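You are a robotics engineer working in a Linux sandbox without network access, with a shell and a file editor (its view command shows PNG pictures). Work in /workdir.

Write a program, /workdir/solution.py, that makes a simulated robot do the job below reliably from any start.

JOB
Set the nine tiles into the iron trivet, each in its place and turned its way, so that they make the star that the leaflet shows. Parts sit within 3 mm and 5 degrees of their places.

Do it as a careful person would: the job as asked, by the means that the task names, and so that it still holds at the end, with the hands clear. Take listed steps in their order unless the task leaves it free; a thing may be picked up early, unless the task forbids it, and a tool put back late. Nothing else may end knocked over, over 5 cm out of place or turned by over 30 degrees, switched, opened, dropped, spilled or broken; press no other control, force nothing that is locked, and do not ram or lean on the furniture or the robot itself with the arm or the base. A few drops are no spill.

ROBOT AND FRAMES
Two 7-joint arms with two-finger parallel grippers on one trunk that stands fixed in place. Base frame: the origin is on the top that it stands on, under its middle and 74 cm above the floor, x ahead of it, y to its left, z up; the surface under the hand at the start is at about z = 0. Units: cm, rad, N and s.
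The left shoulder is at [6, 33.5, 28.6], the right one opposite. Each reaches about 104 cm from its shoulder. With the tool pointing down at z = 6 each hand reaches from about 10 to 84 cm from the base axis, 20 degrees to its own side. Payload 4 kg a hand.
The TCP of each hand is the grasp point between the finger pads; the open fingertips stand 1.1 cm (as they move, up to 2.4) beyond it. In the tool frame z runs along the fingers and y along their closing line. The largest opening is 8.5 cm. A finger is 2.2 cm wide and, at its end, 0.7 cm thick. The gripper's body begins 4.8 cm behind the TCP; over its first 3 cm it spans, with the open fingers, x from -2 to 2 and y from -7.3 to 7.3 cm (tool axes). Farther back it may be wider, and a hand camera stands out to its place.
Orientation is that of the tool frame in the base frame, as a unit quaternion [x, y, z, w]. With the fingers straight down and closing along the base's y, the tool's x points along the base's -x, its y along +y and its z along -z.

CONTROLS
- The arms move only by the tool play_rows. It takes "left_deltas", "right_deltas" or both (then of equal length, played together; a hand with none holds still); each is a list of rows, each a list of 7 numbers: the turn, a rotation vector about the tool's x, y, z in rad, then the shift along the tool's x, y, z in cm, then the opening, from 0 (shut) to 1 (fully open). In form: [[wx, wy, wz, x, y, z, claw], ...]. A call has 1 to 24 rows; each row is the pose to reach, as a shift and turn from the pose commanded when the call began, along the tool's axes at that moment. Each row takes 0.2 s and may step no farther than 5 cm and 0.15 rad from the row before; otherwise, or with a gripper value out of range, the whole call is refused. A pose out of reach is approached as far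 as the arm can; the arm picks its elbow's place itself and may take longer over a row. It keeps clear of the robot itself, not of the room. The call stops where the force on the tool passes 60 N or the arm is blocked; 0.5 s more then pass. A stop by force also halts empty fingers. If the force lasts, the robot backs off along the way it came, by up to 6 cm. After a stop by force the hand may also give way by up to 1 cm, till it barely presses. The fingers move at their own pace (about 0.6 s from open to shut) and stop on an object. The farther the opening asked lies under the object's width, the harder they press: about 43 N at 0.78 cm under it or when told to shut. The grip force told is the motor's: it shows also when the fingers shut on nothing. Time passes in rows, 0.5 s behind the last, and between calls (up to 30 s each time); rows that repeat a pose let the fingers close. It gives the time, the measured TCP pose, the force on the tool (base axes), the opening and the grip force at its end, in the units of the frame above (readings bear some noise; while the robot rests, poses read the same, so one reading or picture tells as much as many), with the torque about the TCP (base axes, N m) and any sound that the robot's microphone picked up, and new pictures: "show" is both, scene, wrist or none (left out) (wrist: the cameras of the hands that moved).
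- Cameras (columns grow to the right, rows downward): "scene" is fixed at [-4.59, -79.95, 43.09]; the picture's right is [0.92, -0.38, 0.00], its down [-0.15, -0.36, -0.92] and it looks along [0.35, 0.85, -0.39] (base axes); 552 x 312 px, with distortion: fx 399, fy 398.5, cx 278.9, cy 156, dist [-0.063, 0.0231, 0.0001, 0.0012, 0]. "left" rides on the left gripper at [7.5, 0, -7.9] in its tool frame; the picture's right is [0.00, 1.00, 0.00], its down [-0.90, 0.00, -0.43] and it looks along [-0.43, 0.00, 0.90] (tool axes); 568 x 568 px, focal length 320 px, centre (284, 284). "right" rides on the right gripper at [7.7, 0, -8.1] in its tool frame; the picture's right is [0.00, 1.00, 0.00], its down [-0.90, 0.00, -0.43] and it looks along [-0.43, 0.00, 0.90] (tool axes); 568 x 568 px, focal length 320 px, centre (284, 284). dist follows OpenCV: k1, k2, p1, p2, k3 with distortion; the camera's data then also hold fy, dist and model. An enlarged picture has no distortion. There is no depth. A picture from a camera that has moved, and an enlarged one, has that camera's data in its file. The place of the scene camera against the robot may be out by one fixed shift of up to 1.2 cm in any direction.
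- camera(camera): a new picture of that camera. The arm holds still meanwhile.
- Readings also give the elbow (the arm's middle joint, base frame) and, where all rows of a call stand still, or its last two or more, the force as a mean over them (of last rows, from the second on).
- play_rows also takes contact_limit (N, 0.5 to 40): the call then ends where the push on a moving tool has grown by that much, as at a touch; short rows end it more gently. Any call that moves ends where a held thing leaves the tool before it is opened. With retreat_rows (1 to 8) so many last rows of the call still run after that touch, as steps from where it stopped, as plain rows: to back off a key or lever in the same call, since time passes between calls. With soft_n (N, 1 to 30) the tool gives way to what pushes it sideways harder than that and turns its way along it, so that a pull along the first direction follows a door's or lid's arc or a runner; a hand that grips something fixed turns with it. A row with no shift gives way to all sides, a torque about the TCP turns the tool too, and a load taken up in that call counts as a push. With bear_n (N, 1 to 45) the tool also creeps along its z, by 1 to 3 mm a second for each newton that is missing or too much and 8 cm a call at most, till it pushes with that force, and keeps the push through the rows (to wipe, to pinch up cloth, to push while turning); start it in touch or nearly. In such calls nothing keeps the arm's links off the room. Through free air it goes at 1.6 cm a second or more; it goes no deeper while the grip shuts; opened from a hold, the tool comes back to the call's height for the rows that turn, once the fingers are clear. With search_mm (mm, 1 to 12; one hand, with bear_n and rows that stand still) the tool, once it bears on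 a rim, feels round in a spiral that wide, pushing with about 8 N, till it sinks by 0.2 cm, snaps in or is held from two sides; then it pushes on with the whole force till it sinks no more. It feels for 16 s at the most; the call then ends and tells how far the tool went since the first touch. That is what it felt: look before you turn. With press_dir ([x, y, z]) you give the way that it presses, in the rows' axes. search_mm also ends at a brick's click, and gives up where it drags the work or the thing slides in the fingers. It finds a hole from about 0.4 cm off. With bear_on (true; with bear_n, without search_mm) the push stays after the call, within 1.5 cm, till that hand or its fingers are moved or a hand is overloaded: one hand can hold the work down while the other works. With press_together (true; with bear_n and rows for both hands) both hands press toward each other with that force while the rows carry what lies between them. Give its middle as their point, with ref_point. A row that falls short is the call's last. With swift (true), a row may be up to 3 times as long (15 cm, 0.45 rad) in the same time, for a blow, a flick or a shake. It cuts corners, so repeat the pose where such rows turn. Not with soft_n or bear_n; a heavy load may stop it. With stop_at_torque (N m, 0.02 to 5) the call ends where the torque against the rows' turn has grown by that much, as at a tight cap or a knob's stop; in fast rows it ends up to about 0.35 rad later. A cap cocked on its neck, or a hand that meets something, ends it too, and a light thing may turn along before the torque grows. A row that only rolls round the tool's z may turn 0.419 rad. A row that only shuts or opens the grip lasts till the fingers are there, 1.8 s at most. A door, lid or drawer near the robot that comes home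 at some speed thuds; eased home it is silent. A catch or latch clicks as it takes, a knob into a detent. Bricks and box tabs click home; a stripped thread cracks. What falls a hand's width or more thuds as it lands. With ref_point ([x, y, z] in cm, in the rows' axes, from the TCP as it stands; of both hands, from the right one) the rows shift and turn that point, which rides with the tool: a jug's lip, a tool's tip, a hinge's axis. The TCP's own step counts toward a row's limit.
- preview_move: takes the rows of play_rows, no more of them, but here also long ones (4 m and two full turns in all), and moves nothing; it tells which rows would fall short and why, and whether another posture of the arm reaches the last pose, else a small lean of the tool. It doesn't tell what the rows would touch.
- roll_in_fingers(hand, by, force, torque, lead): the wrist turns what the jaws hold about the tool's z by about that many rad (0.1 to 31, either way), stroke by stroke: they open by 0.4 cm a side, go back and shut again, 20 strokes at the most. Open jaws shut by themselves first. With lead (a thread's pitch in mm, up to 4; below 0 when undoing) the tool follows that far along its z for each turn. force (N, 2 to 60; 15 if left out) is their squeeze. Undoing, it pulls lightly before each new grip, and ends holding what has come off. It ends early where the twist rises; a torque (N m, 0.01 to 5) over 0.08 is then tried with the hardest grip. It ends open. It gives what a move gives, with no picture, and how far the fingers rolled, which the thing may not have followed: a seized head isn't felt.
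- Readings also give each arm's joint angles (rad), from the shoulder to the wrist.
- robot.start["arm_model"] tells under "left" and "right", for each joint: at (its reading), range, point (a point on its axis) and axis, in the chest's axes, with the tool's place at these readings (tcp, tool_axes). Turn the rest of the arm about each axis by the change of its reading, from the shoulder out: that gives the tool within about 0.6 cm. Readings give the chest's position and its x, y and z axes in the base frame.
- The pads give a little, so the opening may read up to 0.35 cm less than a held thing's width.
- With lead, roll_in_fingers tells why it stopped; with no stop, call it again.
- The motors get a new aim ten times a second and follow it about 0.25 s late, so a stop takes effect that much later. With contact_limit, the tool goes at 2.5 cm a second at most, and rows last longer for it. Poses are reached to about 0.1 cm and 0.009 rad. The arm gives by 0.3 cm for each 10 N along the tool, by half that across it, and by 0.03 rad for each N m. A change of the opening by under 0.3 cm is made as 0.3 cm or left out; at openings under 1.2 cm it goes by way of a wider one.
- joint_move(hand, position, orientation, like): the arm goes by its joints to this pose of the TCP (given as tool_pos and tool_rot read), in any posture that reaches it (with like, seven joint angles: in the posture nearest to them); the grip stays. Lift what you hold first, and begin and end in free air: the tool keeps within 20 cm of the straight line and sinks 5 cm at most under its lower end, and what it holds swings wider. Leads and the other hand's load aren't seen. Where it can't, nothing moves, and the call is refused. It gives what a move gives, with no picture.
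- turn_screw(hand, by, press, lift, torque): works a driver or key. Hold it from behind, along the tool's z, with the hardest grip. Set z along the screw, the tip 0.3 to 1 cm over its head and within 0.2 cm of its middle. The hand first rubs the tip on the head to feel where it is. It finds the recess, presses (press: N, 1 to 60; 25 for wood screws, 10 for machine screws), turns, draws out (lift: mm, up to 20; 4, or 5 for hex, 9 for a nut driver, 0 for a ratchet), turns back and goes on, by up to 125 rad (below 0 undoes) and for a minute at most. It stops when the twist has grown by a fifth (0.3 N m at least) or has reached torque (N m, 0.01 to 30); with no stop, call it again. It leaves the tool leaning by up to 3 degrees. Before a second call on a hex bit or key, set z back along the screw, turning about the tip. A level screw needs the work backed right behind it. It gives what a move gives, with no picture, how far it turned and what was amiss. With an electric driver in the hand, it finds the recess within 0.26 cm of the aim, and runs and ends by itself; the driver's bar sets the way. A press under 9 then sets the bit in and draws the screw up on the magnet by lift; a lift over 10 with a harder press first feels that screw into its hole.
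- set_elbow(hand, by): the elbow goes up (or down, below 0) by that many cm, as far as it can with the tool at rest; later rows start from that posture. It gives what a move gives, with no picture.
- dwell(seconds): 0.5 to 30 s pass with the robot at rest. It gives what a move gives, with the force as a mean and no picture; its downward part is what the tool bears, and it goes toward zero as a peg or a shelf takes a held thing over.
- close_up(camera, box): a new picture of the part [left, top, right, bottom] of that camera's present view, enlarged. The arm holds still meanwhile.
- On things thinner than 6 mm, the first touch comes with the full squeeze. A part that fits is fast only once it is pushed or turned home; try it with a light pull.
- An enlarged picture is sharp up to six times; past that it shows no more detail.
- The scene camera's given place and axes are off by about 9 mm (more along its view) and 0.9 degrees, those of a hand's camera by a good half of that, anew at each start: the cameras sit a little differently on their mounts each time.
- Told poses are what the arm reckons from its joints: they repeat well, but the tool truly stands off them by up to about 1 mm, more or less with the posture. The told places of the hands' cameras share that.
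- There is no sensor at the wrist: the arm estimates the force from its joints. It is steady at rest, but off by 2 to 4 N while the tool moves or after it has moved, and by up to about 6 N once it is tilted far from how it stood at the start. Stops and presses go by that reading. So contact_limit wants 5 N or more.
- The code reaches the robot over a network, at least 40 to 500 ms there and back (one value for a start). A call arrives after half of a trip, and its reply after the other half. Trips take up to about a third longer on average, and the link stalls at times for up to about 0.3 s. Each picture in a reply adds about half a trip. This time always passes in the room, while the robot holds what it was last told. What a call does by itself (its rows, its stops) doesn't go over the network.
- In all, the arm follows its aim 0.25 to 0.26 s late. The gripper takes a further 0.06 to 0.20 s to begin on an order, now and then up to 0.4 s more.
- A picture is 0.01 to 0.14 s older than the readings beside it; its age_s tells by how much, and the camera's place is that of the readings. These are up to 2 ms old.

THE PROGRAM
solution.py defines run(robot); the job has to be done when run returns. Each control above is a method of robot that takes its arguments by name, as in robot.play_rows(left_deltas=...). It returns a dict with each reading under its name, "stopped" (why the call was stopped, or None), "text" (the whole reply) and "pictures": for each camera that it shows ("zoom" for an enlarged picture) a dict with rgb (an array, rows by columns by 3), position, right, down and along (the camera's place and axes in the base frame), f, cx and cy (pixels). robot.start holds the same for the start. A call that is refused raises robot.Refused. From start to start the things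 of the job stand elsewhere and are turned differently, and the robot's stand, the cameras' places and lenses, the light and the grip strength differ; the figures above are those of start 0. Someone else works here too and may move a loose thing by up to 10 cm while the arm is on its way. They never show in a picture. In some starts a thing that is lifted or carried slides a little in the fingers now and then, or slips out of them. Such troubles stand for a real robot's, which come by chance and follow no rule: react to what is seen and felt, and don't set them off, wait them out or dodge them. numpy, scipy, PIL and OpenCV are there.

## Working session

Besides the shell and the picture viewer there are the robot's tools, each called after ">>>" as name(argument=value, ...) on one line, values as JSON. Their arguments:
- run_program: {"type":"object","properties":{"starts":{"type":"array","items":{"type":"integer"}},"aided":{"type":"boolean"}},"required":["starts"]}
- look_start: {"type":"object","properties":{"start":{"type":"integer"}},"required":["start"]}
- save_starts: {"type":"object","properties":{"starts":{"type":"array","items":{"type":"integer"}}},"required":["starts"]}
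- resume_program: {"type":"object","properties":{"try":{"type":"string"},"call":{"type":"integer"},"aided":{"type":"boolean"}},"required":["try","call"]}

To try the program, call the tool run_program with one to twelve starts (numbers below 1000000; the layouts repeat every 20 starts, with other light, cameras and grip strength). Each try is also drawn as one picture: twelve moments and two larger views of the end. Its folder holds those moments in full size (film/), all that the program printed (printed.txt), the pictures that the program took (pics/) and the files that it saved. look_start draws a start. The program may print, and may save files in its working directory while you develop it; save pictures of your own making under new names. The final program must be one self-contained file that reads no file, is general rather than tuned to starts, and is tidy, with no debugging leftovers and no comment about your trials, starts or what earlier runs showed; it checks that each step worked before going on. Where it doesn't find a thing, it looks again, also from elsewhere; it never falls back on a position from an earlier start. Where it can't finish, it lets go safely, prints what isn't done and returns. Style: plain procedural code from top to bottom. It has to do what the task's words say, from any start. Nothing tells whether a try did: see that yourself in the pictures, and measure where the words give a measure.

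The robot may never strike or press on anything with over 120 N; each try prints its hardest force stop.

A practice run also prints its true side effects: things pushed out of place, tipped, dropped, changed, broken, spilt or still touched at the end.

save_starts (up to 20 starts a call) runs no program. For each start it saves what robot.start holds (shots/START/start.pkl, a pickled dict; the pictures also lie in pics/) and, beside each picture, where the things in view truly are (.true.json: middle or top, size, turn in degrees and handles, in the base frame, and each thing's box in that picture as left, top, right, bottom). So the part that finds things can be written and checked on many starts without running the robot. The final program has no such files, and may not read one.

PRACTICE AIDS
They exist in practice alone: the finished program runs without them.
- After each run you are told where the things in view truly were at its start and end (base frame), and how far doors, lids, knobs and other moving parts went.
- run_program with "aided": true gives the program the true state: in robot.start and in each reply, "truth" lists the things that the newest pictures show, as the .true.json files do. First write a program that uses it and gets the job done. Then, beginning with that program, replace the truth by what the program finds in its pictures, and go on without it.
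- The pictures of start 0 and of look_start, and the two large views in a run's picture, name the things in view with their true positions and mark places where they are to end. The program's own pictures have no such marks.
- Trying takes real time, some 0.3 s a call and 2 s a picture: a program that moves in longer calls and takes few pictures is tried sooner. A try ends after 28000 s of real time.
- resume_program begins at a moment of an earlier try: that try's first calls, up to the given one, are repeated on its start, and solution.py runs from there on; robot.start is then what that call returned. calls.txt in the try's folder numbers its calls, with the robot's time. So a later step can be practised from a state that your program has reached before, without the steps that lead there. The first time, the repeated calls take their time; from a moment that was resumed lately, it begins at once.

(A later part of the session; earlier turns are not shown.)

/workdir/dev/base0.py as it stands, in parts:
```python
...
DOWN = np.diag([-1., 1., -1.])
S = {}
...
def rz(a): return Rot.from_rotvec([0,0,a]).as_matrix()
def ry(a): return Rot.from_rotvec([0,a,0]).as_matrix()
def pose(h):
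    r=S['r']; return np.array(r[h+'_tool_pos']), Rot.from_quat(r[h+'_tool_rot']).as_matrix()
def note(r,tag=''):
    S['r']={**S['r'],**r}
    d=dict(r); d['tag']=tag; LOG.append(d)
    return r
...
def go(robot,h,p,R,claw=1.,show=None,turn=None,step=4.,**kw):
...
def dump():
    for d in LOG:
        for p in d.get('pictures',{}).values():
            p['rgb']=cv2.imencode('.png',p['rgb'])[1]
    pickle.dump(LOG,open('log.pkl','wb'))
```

>>> run_program(starts=[12], aided=true)

```text
start 12: the program ran to its end; ended at 51 s after 25 calls; force stops 0; side effects: none; picture: runs/005_start12/film.png
truly, at the start (base frame, cm): iron trivet middle [26.5, 0.0, 0.9], turned -90.0 degrees; centre tile middle [29.0, -20.4, 1.6], turned -87.0 degrees; star point tile middle [22.0, 29.6, 1.6], turned 4.0 degrees; corner tile middle [25.2, 19.0, 1.6], turned 100.0 degrees; star point tile middle [32.9, 15.1, 1.5], turned -101.0 degrees; corner tile middle [23.7, -35.8, 1.3], turned -142.0 degrees; star point tile middle [39.5, -17.2, 1.6], turned 58.0 degrees; corner tile middle [30.5, 27.6, 1.6], turned 45.0 degrees; star point tile middle [32.6, -27.6, 1.6], turned -120.0 degrees; corner tile middle [42.5, -29.1, 1.5], turned -121.0 degrees; star trivet leaflet middle [54.0, 0.0, 13.3], turned -90.0 degrees; right tile board middle [29.0, -25.0, 0.4], turned -90.0 degrees; left tile board middle [27.0, 25.0, 0.4], turned -90.0 degrees
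truly, at the end (base frame, cm): iron trivet middle [26.5, 0.0, 0.9], turned -90.0 degrees; centre tile middle [29.0, -20.4, 1.6], turned -87.0 degrees; star point tile middle [22.0, 29.6, 1.6], turned 4.0 degrees; corner tile middle [25.2, 19.0, 1.6], turned 100.0 degrees; star point tile middle [32.9, 15.1, 1.5], turned -101.0 degrees; corner tile middle [23.7, -35.8, 1.3], turned -142.0 degrees; star point tile middle [39.5, -17.2, 1.6], turned 58.0 degrees; corner tile middle [30.5, 27.6, 1.6], turned 45.0 degrees; star point tile middle [32.6, -27.6, 1.6], turned -120.0 degrees; corner tile middle [42.5, -29.1, 1.5], turned -121.0 degrees; star trivet leaflet middle [54.0, 0.0, 13.3], turned -90.0 degrees; left tile board middle [27.0, 25.0, 0.4], turned -90.0 degrees; right tile board middle [29.0, -25.0, 0.4], turned -90.0 degrees
1.134] el [20.31, 17.19, 64.91] F [-1.8, 0.1, 1.3] t 26.6 None
left [35 25  7] hd 3.10 err [-0.16  0.14 -0.04] [0.    0.    0.002] q [0.068, 0.449, -0.251, 2.302, 0.271, 0.417, -0.503] el [24.11, 32.3, 66.61] F [0.5, 1.0, 1.9] t 29.0 None
left [31 30  7] hd 3.10 err [-0.05 -0.16  0.02] [-0.002  0.004  0.002] q [-0.087, 0.389, -0.257, 2.44, 0.286, 0.339, -0.382] el [21.7, 34.9, 67.6] F [1.6, 0.4, -0.2] t 30.3 None
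left hand would fall short: row 2, 3 (row 2: joint 4 at its end (1 is at the shoulder); short by 2.7 cm and 0.0 rad; no clear posture reaches the last pose from here; it does with the tool turned by [-0.175, 0.192, 0.0] rad about the base axes)
left hand would fall short: row 2 (row 2: joint 4 at its end (1 is at the shoulder); short by 1.7 cm and 0.0 rad; no clear posture reaches the last pose from here; it does with the tool turned by [0.262, -0.017, 0.0] rad about the base axes)
left [22 30  7] hd 3.10 err [0.09 0.03 0.02] [ 0.001 -0.006  0.001] q [-0.159, 0.482, -0.344, 2.412, 0.168, 0.621, -0.29] el [25.0, 36.59, 66.0] F [-1.4, 1.3, 1.4] t 32.3 None
left [22 30  7] hd 1.57 err [-0.01 -0.03  0.01] [-0.001  0.004  0.002] q [-0.489, 0.62, -0.81, 2.396, 0.513, 0.721, 0.813] el [26.9, 44.9, 63.09] F [-0.3, 2.0, -0.4] t 35.7 None
left [22 30  7] hd 0.19 err [-0.01  0.02 -0.01] [ 0.001  0.004 -0.001] q [-0.681, 0.846, -1.182, 2.393, 0.792, 0.927, 1.799] el [29.6, 53.29, 56.89] F [1.3, 1.3, 0.1] t 38.8 None
left [22 30  7] hd -0.38 err [ 0.02  0.01 -0.02] [ 0.002 -0.002 -0.003] q [-0.724, 0.984, -1.339, 2.393, 0.887, 1.065, 2.236] el [31.3, 56.81, 52.38] F [0.8, 3.2, 0.9] t 40.8 None
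left [26  0  7] hd -0.40 err [ 0.04 -0.03  0.03] [-0.002 -0.002 -0.001] q [0.323, 0.885, -1.114, 2.009, 1.019, 0.953, 1.553] el [36.79, 23.6, 55.7] F [1.1, 2.2, 0.4] t 43.4 None
left [26  0  7] hd -1.00 err [0.03 0.1  0.02] [0.    0.    0.001] q [0.283, 0.962, -1.22, 2.011, 1.094, 1.047, 2.089] el [39.08, 24.41, 53.21] F [0.3, 2.3, 0.3] t 45.1 None
left [26  0  7] hd -1.50 err [-0.01 -0.07  0.02] [-0.002  0.004  0.003] q [0.262, 1.037, -1.307, 2.004, 1.152, 1.138, 2.538] el [40.91, 24.7, 50.59] F [-0.7, 2.0, -0.9] t 46.7 None
left [26  0  7] hd -0.00 err [-0.04  0.02 -0.06] [ 0.002 -0.004  0.   ] q [0.367, 0.826, -1.021, 2.012, 0.955, 0.883, 1.21] el [34.8, 22.79, 57.5] F [0.7, 2.2, -1.3] t 49.7 None
left [26  0 15] hd -0.00 err [0.01 0.02 0.03] [-0.004  0.002  0.   ] q [0.253, 0.716, -1.199, 1.92, 0.77, 1.065, 1.356] el [32.5, 27.09, 60.7] F [0.1, 2.4, 0.2] t 51.0 None
```

```bash
cd /workdir; ls runs/005_start12 runs/005_start12/pics | head -60; head -34 runs/005_start12/printed.txt; cat > dev/sheet.py <<'EOF'
import sys,glob
from PIL import Image, ImageDraw
def sheet(fs,out,cols=3,size=560):
    n=len(fs); rows=(n+cols-1)//cols
    im=Image.new('RGB',(size*cols,size*rows))
    for i,f in enumerate(fs):
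        a=Image.open(f).convert('RGB'); s=size/max(a.size); a=a.resize((int(a.size[0]*s),int(a.size[1]*s)))
        ImageDraw.Draw(a).text((3,3),'/'.join(f.split('/')[-3::2]),fill=(0,255,0))
        im.paste(a,((i%cols)*size,(i//cols)*size))
    im.save(out)
if __name__=='__main__':
    sheet(sys.argv[3:],'/workdir/tmp/a.png',int(sys.argv[1]),int(sys.argv[2]))
EOF
python3 dev/sheet.py 4 420 $(ls runs/005_start12/pics/*.png | grep -v 000_ | head -16)
```

```text
runs/005_start12:
calls.txt
film
film.png
log.pkl
pics
printed.txt
solution.py

runs/005_start12/pics:
000_left.json
000_left.png
000_right.json
000_right.png
000_scene.json
000_scene.png
002_left.json
002_left.png
004_right.json
004_right.png
007_left.json
007_left.png
009_left.json
009_left.png
010_left.json
010_left.png
010_scene.json
010_scene.png
011_zoom.json
011_zoom.png
012_left.json
012_left.png
013_left.json
013_left.png
018_left.json
018_left.png
021_left.json
021_left.png
022_left.json
022_left.png
024_left.json
024_left.png
left [38.1 20.6 36. ] hd -0.00 err [-0.05  0.07  0.02] [ 0.    -0.004  0.   ] q [-0.112, 0.098, -0.527, 1.6, 0.051, 1.454, 2.721] el [9.7, 34.01, 70.5] F [1.7, 1.9, 0.0] t 0.9 None
left [30 20 34] hd -0.00 err [-0.03 -0.07 -0.03] [0.002 0.    0.002] q [-0.105, -0.086, -0.538, 1.82, -0.044, 1.396, 2.716] el [2.11, 33.19, 70.51] F [2.2, 2.6, 2.1] t 2.2 None
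right [ 46.8 -21.9  36. ] hd 0.00 err [0.03 0.07 0.08] [ 0.    -0.004 -0.002] q [-0.426, 0.445, -1.103, 1.36, 0.396, 1.566, 2.506] el [21.71, -41.11, 66.79] F [0.1, 0.7, -1.0] t 3.7 None
right [ 30 -20  34] hd -0.00 err [-0.05 -0.07 -0.04] [-0.002  0.    -0.002] q [-0.84, -0.188, -1.089, 1.813, -0.166, 1.417, 2.923] el [-0.3, -27.3, 69.79] F [0.0, 0.5, 0.2] t 5.6 None
t: 5.6
left_tool_pos: [30.02, 19.9, 33.98]
left_tool_rot: [0.0, 1.0, 0.001, -0.003]
left_wrist_force: [1.8, 3.1, 1.9]
left_wrist_torque: [-0.46, 0.19, -0.02]
left_gripper_width: 8.51
left_grasp_force: 0.1
left_joint angles: [-0.105, -0.08, -0.538, 1.817, -0.042, 1.4, 2.716]
left_elbow: [2.28, 33.19, 70.49]
right_tool_pos: [29.95, -20.07, 33.96]
right_tool_rot: [0.001, 1.0, -0.001, 0.0]
right_wrist_force: [0.0, 0.5, 0.2]
right_wrist_torque: [0.01, 0.03, -0.09]
right_gripper_width: 8.51
right_grasp_force: 0.0
right_joint angles: [-0.84, -0.188, -1.089, 1.813, -0.166, 1.417, 2.923]
right_elbow: [-0.3, -27.3, 69.79]
right joints allow a turn about the tool's z of: [6.283, -0.175]
chest position: [0.01, -0.01, 28.59]
chest axes: [[1.0, 0.0, 0.0], [0.0, 1.0, 0.0], [0.0, 0.0, 1.0]]
right [ 32 -36  30] hd -0.80 err [0.01 0.03 0.02] [0.    0.006 0.003] q [-1.037, -0.099, -0.817, 1.943, -0.073, 1.274, 2.587] el [2.99, -29.41, 70.4] F [-0.3, 0.4, -0.7] t 7.8 None
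left [26  2 18] hd -0.00 err [0.04 0.04 0.15] [-0.002  0.     0.002] q [0.452, 0.391, -0.714, 1.93, 0.316, 0.932, 1.819] el [20.3, 26.79, 67.7] F [2.0, 2.2, 0.7] t 10.7 None
left [26  2 18] hd 1.57 err [-0.03  0.04 -0.13] [ 0.001  0.004 -0.002] q [0.721, 0.33, -0.347, 1.943, 0.14, 0.897, 0.435] el [16.4, 24.6, 68.5] F [1.5, 2.2, 0.8] t 14.8 None
left [26  2 18] hd 3.10 err [-0.01 -0.09  0.03] [-0.006 -0.002  0.006] q [0.972, 0.298, -0.028, 1.955, 0.009, 0.883, -0.967] el [13.4, 23.11, 68.8] F [1.0, 2.3, 1.2] t 17.9 None
left [26  2 18] hd -1.58 err [-0.02  0.06  0.01] [ 0.004 -0.004 -0.003] q [1.23, 0.302, 0.295, 1.96, -0.105, 0.894, -2.438] el [10.8, 21.18, 68.71] F [1.9, 0.8, -0.6] t 21.6 None
left [26  2  7] hd -1.58 err [ 0.02  0.03 -0.05] [ 0.     0.    -0.005] q [1.176, 0.527, 0.248, 2.098, -0.239, 0.543, -2.309] el [14.69, 13.61, 64.9] F [1.0, 3.3, 0.7] t 23.3 None
left [26  2  7] hd 3.10 err [ 0.   -0.07  0.07] [-0.    -0.002 -0.002] q [0.862, 0.532, -0.182, 2.082, 0.183, 0.541, -1.134] el [20.31, 17.19, 64.91] F [-1.8, 0.1, 1.3] t 26.6 None
left [35 25  7] hd 3.10 err [-0.16  0.14 -0.04] [0.    0.    0.002] q [0.068, 0.449, -0.251, 2.302, 0.271, 0.417, -0.503] el [24.11, 32.3, 66.61] F [0.5, 1.0, 1.9] t 29.0 None
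left [31 30  7] hd 3.10 err [-0.05 -0.16  0.02] [-0.002  0.004  0.002] q [-0.087, 0.389, -0.257, 2.44, 0.286, 0.339, -0.382] el [21.7, 34.9, 67.6] F [1.6, 0.4, -0.2] t 30.3 None
left hand would fall short: row 2, 3 (row 2: joint 4 at its end (1 is at the shoulder); short by 2.7 cm and 0.0 rad; no clear posture reaches the last pose from here; it does with the tool turned by [-0.175, 0.192, 0.0] rad about the base axes)
```

View /workdir/tmp/a.png

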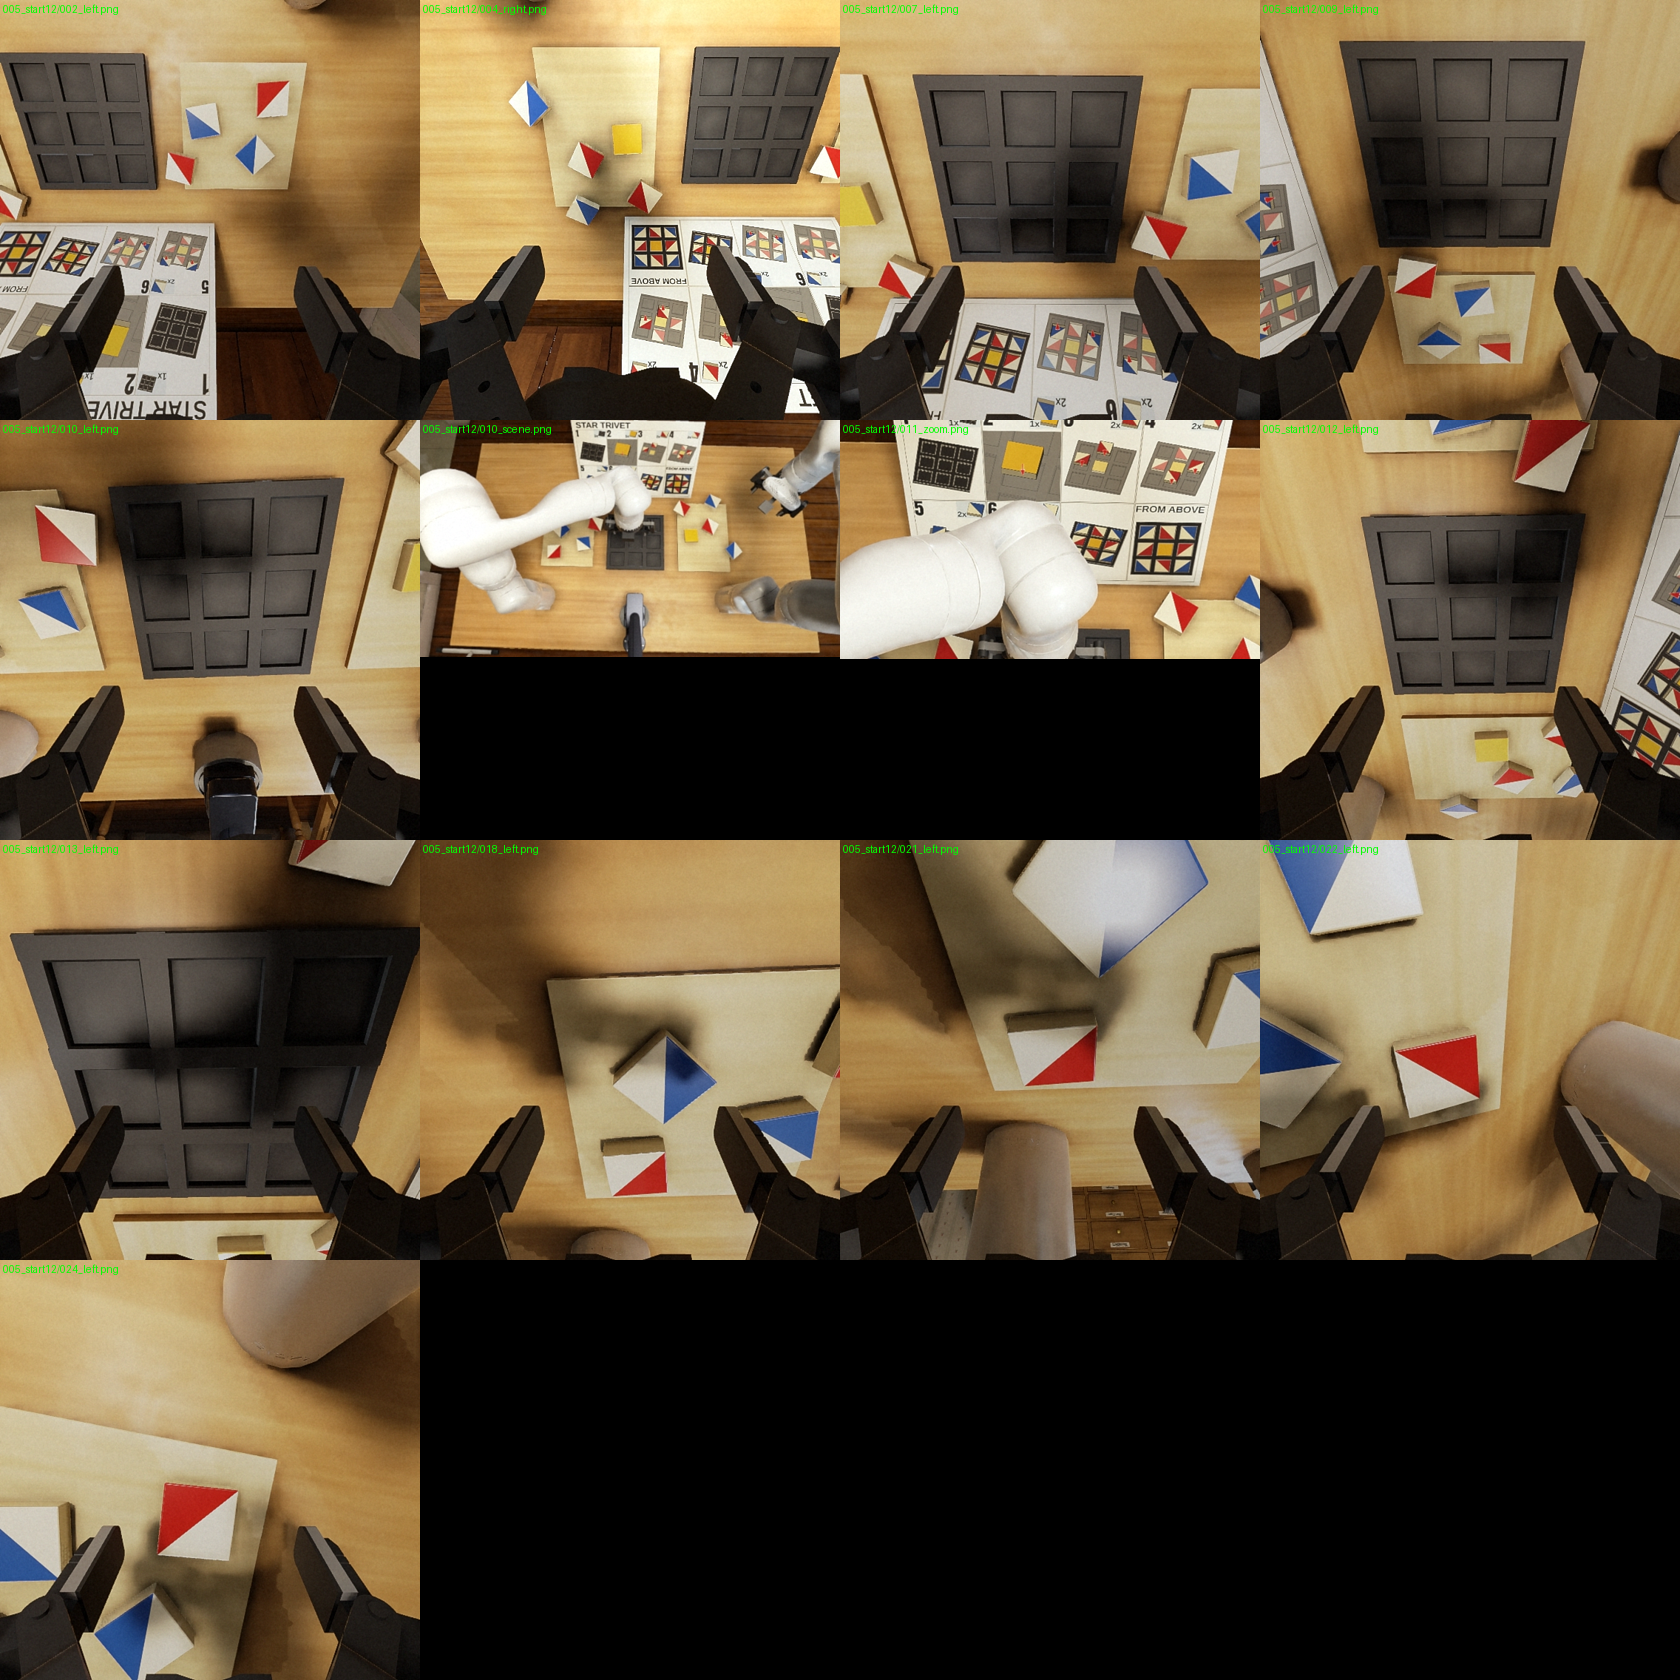

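```bash
cd /workdir; cat > dev/exp2.py <<'EOF'
def box(r,h,P,rad):
    c=r['pictures'][h]; d=np.array(P)-c['position']; z=d@c['along']
    u,v=c['cx']+c['f']*(d@c['right'])/z,c['cy']+c['f']*(d@c['down'])/z; s=c['f']*rad/z
    return [int(max(0,u-s)),int(max(0,v-s)),int(min(568,u+s)),int(min(568,v+s))]
def run(robot):
    S['r']=dict(robot.start); note(robot.start,'start')
    for h,sg in (('left',1),('right',-1)):
        p,R=pose(h)
        go(robot,h,[p[0]-3,p[1],36],R)
    go(robot,'left',[32,36,30],rz(0.8)@DOWN)
    h='right'
    go(robot,h,[30,-20,34],DOWN)
    for a in (0,-1.57,-3.14):
        r=go(robot,h,[26.5,0,14],rz(a)@DOWN,show='wrist')
        note(robot.close_up(camera=h,box=box(r,h,[26.5,0,1.7],6)))
        note(robot.close_up(camera=h,box=box(r,h,np.array([26.5,0,1.7])+rz(a)@[-6.5,6.5,0],6)))
    R=rz(-1.57)@DOWN
    r=go(robot,h,[26.5,-12,8],R,show='wrist')
    note(robot.close_up(camera=h,box=box(r,h,[29,-20.4,1.7],4)))
    R=rz(-3.14)@DOWN
    r=go(robot,h,[40.5,0,9],ry(0.0)@R@ry(0.0)) if 0 else None
    R=rz(-1.57)@DOWN
    go(robot,h,[12,0,8],R)
    for claw in (1.0,0.8,0.68,0.56):
        go(robot,h,[12,0,3.2],R,claw=claw)
        go(robot,h,[12,0,3.2],R,claw=claw)
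        r=go(robot,h,[12,0,0.6],R,claw=claw,step=0.15,contact_limit=6)
        print('TOUCH',claw,r[h+'_gripper_width'],r[h+'_tool_pos'],r[h+'_wrist_force'])
    go(robot,h,[12,0,8],R)
    R=rz(np.radians(-87))@DOWN
    r=go(robot,h,[29,-20.4,8],R,claw=0.8,show='wrist')
    r=go(robot,h,[29,-20.4,3.6],R,claw=0.8,step=1,show='wrist')
    r=note(robot.play_rows(right_deltas=[[0,0,0,0,0,0,0.45]]*2,show='wrist')); print(r['text'])
    r=go(robot,h,[29,-20.4,7],R,claw=0.45,step=1,show='wrist'); print(r['truth'][1])
    note(robot.close_up(camera=h,box=[170,250,400,480]))
    R=rz(np.radians(-90))@DOWN
    r=go(robot,h,[26.5,0,7],R,claw=0.45,show='wrist')
    r=go(robot,h,[26.5,0,5],R,claw=0.45,step=1,show='wrist')
    r=go(robot,h,[26.5,0,3],R,claw=0.45,step=0.15,contact_limit=6,show='wrist'); print(r['text']); print(r['truth'][1])
    p,R=pose(h)
    r=note(robot.play_rows(right_deltas=[[0,0,0,0,0,0,0.64]]*2,show='wrist')); print(r['text'])
    r=go(robot,h,[26.5,0,10],R,claw=0.64,step=1,show='wrist'); print(r['truth'][1])
    note(robot.close_up(camera=h,box=box(r,h,[26.5,0,1.7],4)))
    dump()
EOF
cat dev/base0.py dev/exp2.py > solution.py
```

```text
(no output)
```

>>> run_program(starts=[12], aided=true)

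```text
start 12: the program ran to its end; ended at 62 s after 40 calls; force stops 0; side effects: none; picture: runs/006_start12/film.png
truly, at the start (base frame, cm): iron trivet middle [26.5, 0.0, 0.9], turned -90.0 degrees; centre tile middle [29.0, -20.4, 1.6], turned -87.0 degrees; star point tile middle [22.0, 29.6, 1.6], turned 4.0 degrees; corner tile middle [25.2, 19.0, 1.6], turned 100.0 degrees; star point tile middle [32.9, 15.1, 1.5], turned -101.0 degrees; corner tile middle [23.7, -35.8, 1.3], turned -142.0 degrees; star point tile middle [39.5, -17.2, 1.6], turned 58.0 degrees; corner tile middle [30.5, 27.6, 1.6], turned 45.0 degrees; star point tile middle [32.6, -27.6, 1.6], turned -120.0 degrees; corner tile middle [42.5, -29.1, 1.5], turned -121.0 degrees; star trivet leaflet middle [54.0, 0.0, 13.3], turned -90.0 degrees; right tile board middle [29.0, -25.0, 0.4], turned -90.0 degrees; left tile board middle [27.0, 25.0, 0.4], turned -90.0 degrees
truly, at the end (base frame, cm): iron trivet middle [26.5, 0.0, 0.9], turned -90.0 degrees; centre tile middle [26.5, 0.0, 1.9], turned -90.0 degrees; star point tile middle [22.0, 29.6, 1.6], turned 4.0 degrees; corner tile middle [25.2, 19.0, 1.6], turned 100.0 degrees; star point tile middle [32.9, 15.1, 1.5], turned -101.0 degrees; corner tile middle [23.7, -35.8, 1.3], turned -142.0 degrees; star point tile middle [39.5, -17.2, 1.6], turned 58.0 degrees; corner tile middle [30.5, 27.6, 1.6], turned 45.0 degrees; star point tile middle [32.6, -27.6, 1.6], turned -120.0 degrees; corner tile middle [42.5, -29.1, 1.5], turned -121.0 degrees; star trivet leaflet middle [54.0, 0.0, 13.3], turned -90.0 degrees; left tile board middle [27.0, 25.0, 0.4], turned -90.0 degrees; right tile board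 middle [29.0, -25.0, 0.4], turned -90.0 degrees
35, 0.44, 0.527, 0.134] el [24.92, -15.98, 62.09] F [-1.6, 0.8, 0.3] t 58.1 stopped in row 9 (right hand): the force on the tool changed by as much as was asked; the commanded pose now lies on the row's line, as far along as the tool got
t: 58.1
left_tool_pos: [31.95, 35.97, 29.98]
left_tool_rot: [-0.39, 0.921, 0.0, -0.001]
left_wrist_force: [0.2, 1.8, 0.0]
left_wrist_torque: [-0.46, 0.16, -0.02]
left_gripper_width: 8.51
left_grasp_force: 0.0
left_joint angles: [-0.386, -0.087, -0.239, 1.963, -0.023, 1.264, 2.496]
left_elbow: [2.28, 32.09, 70.51]
right_tool_pos: [26.51, -0.03, 4.13]
right_tool_rot: [0.709, 0.705, 0.0, 0.0]
right_wrist_force: [-1.6, 0.8, 0.3]
right_wrist_torque: [-0.03, -0.17, -0.1]
right_gripper_width: 4.8
right_grasp_force: 36.7
right_joint angles: [0.756, 0.653, -0.36, 2.035, 0.44, 0.527, 0.134]
right_elbow: [24.92, -15.98, 62.09]
right joints allow a turn about the tool's z of: [4.712, -3.665]
chest position: [0.01, -0.01, 28.59]
chest axes: [[1.0, 0.0, 0.0], [0.0, 1.0, 0.0], [0.0, 0.0, 1.0]]
stopped in row 9 (right hand): the force on the tool changed by as much as was asked; the commanded pose now lies on the row's line, as far along as the tool got
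{'name': 'centre tile', 'centre': [26.5, 0.0, 1.9], 'size': [4.8, 4.8, 1.5], 'yaw': -90.0, 'tilt': 0, 'foot_top_z': [1.1, 2.6]}
t: 59.6
left_tool_pos: [31.95, 35.97, 29.98]
left_tool_rot: [-0.39, 0.921, 0.0, -0.001]
left_wrist_force: [0.2, 1.9, -0.1]
left_mean force: [0.18, 1.88, -0.05]
left_wrist_torque: [-0.47, 0.16, -0.01]
left_gripper_width: 8.51
left_grasp_force: 0.0
left_joint angles: [-0.387, -0.087, -0.239, 1.963, -0.023, 1.264, 2.496]
left_elbow: [2.28, 32.09, 70.51]
right_tool_pos: [26.51, -0.04, 4.13]
right_tool_rot: [0.709, 0.705, 0.0, 0.0]
right_wrist_force: [-1.5, 0.7, 0.5]
right_mean force: [-1.54, 0.71, 0.52]
right_wrist_torque: [-0.03, -0.18, -0.09]
right_gripper_width: 5.39
right_grasp_force: 0.0
right_joint angles: [0.756, 0.653, -0.36, 2.035, 0.44, 0.527, 0.134]
right_elbow: [24.92, -15.98, 62.09]
right joints allow a turn about the tool's z of: [4.712, -3.665]
chest position: [0.01, -0.01, 28.59]
chest axes: [[1.0, 0.0, 0.0], [0.0, 1.0, 0.0], [0.0, 0.0, 1.0]]
right [26.5  0.  10. ] hd -1.58 err [ 0.03 -0.01  0.04] [-0.    -0.003 -0.   ] q [0.686, 0.534, -0.45, 1.986, 0.353, 0.696, 0.209] el [22.79, -20.1, 64.89] F [0.0, -1.6, 0.6] t 61.7 None
{'name': 'centre tile', 'centre': [26.5, 0.0, 1.9], 'size': [4.8, 4.8, 1.5], 'yaw': -90.0, 'tilt': 0, 'foot_top_z': [1.1, 2.6]}
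```

```bash
cd /workdir; grep -E "TOUCH|^\{|stopped|^right \[12" runs/006_start12/printed.txt | cut -c1-260; ls runs/006_start12/pics/*.png | xargs -n1 basename | tr '\n' ' '; python3 dev/sheet.py 3 560 $(ls runs/006_start12/pics/*.png | grep -v 000_ | sed -n '2,3p;11p;13,20p;22p')
```

```text
right [12  0  8] hd -1.57 err [0.06 0.02 0.  ] [-0.003 -0.003 -0.004] q [1.086, 0.494, -0.403, 2.169, 0.372, 0.546, -0.199] el [15.71, -15.79, 65.7] F [-0.6, 0.3, -0.6] t 24.9 None
right [12.   0.   3.2] hd -1.57 err [0.02 0.01 0.06] [-0.001  0.007 -0.004] q [1.155, 0.607, -0.305, 2.21, 0.456, 0.384, -0.265] el [16.22, -11.4, 63.22] F [-0.1, -0.2, -1.3] t 26.0 None
right [12.   0.   3.2] hd -1.57 err [ 0.02  0.07 -0.05] [ 0.    -0.003 -0.004] q [1.176, 0.607, -0.288, 2.211, 0.463, 0.379, -0.279] el [15.69, -11.19, 63.2] F [0.7, 0.6, -0.4] t 27.0 None
right [12.   0.   0.6] hd -1.57 err [0.07 0.03 2.14] [ 0.    -0.011 -0.004] q [1.201, 0.616, -0.264, 2.217, 0.475, 0.361, -0.298] el [15.2, -10.69, 63.0] F [-1.3, 0.5, 0.9] t 29.1 stopped in row 7 (right hand): the force on the tool changed by as much as was a
TOUCH 1.0 8.51 [12.07, 0.03, 2.74] [-1.3, 0.5, 0.9]
right [12.   0.   3.2] hd -1.57 err [-0.03  0.07 -0.03] [0.003 0.008 0.005] q [1.155, 0.609, -0.304, 2.211, 0.459, 0.379, -0.262] el [16.2, -11.3, 63.21] F [-0.9, 0.0, -1.5] t 30.5 None
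right [12.   0.   3.2] hd -1.57 err [-0.03 -0.07 -0.01] [0.001 0.001 0.005] q [1.173, 0.606, -0.291, 2.217, 0.464, 0.374, -0.274] el [15.81, -11.3, 63.29] F [-1.0, -0.7, -0.9] t 31.5 None
right [12.   0.   0.6] hd -1.57 err [ 0.01 -0.04  2.16] [ 0.001 -0.004  0.005] q [1.183, 0.616, -0.278, 2.218, 0.473, 0.36, -0.283] el [15.61, -10.89, 63.0] F [-1.7, 0.4, 1.0] t 33.5 stopped in row 7 (right hand): the force on the tool changed by as much as wa
TOUCH 0.8 6.84 [12.01, -0.04, 2.76] [-1.7, 0.4, 1.0]
right [12.   0.   3.2] hd -1.57 err [-0.04 -0.02 -0.02] [ 0.001  0.007 -0.006] q [1.161, 0.607, -0.298, 2.215, 0.456, 0.375, -0.271] el [16.01, -11.29, 63.2] F [0.5, -0.4, -0.2] t 35.0 None
right [12.   0.   3.2] hd -1.57 err [ 0.06 -0.02 -0.03] [-0.007 -0.004  0.002] q [1.171, 0.609, -0.293, 2.206, 0.461, 0.391, -0.272] el [15.81, -11.18, 63.2] F [-1.1, 0.1, -0.3] t 36.0 None
right [12.   0.   0.6] hd -1.57 err [0.06 0.   2.42] [-0.007 -0.004  0.002] q [1.176, 0.614, -0.288, 2.208, 0.464, 0.384, -0.276] el [15.81, -11.01, 63.1] F [1.3, -0.6, 0.3] t 37.6 stopped in row 4 (right hand): the force on the tool changed by as much as was 
TOUCH 0.68 5.83 [12.06, 0.0, 3.02] [1.3, -0.6, 0.3]
right [12.   0.   3.2] hd -1.57 err [-0.04  0.01 -0.01] [ 0.001 -0.004  0.002] q [1.178, 0.606, -0.288, 2.215, 0.464, 0.375, -0.279] el [15.6, -11.18, 63.3] F [0.8, -1.3, -0.6] t 39.1 None
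right [12.   0.   3.2] hd -1.57 err [ 0.05  0.03 -0.01] [ 0.003  0.006 -0.006] q [1.159, 0.607, -0.298, 2.211, 0.456, 0.379, -0.269] el [16.09, -11.3, 63.2] F [0.9, -0.1, 0.5] t 40.2 None
right [12.   0.   0.6] hd -1.57 err [0.03 0.   1.56] [0.003 0.006 0.002] q [1.18, 0.634, -0.272, 2.218, 0.476, 0.342, -0.279] el [15.91, -10.31, 62.59] F [-1.0, 0.5, 0.9] t 42.7 stopped in row 9 (right hand): the force on the tool changed by as much as was ask
TOUCH 0.56 4.73 [12.03, 0.0, 2.16] [-1.0, 0.5, 0.9]
right [12  0  8] hd -1.57 err [0.02 0.03 0.03] [-0.001 -0.007  0.002] q [1.089, 0.49, -0.401, 2.175, 0.379, 0.543, -0.206] el [15.6, -15.89, 65.8] F [-1.0, 0.1, -0.1] t 43.9 None
{'name': 'centre tile', 'centre': [29.0, -20.4, 5.0], 'size': [4.8, 4.8, 1.5], 'yaw': -87.0, 'tilt': 0, 'foot_top_z': [4.2, 5.8]}
right [26.5  0.   3. ] hd -1.57 err [ 0.01 -0.03  1.13] [ 0.     0.    -0.006] q [0.756, 0.653, -0.36, 2.035, 0.44, 0.527, 0.134] el [24.92, -15.98, 62.09] F [-1.6, 0.8, 0.3] t 58.1 stopped in row 9 (right hand): the force on the tool changed by as much as was
stopped in row 9 (right hand): the force on the tool changed by as much as was asked; the commanded pose now lies on the row's line, as far along as the tool got
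{'name': 'centre tile', 'centre': [26.5, 0.0, 1.9], 'size': [4.8, 4.8, 1.5], 'yaw': -90.0, 'tilt': 0, 'foot_top_z': [1.1, 2.6]}
{'name': 'centre tile', 'centre': [26.5, 0.0, 1.9], 'size': [4.8, 4.8, 1.5], 'yaw': -90.0, 'tilt': 0, 'foot_top_z': [1.1, 2.6]}
000_left.png 000_right.png 000_scene.png 006_right.png 007_zoom.png 008_zoom.png 009_right.png 011_zoom.png 012_zoom.png 013_right.png 014_zoom.png 015_zoom.png 016_right.png 018_zoom.png 036_right.png 038_right.png 039_right.png 040_right.png 042_zoom.png 043_right.png 044_right.png 045_right.png 047_right.png 048_right.png 049_zoom.png 
```

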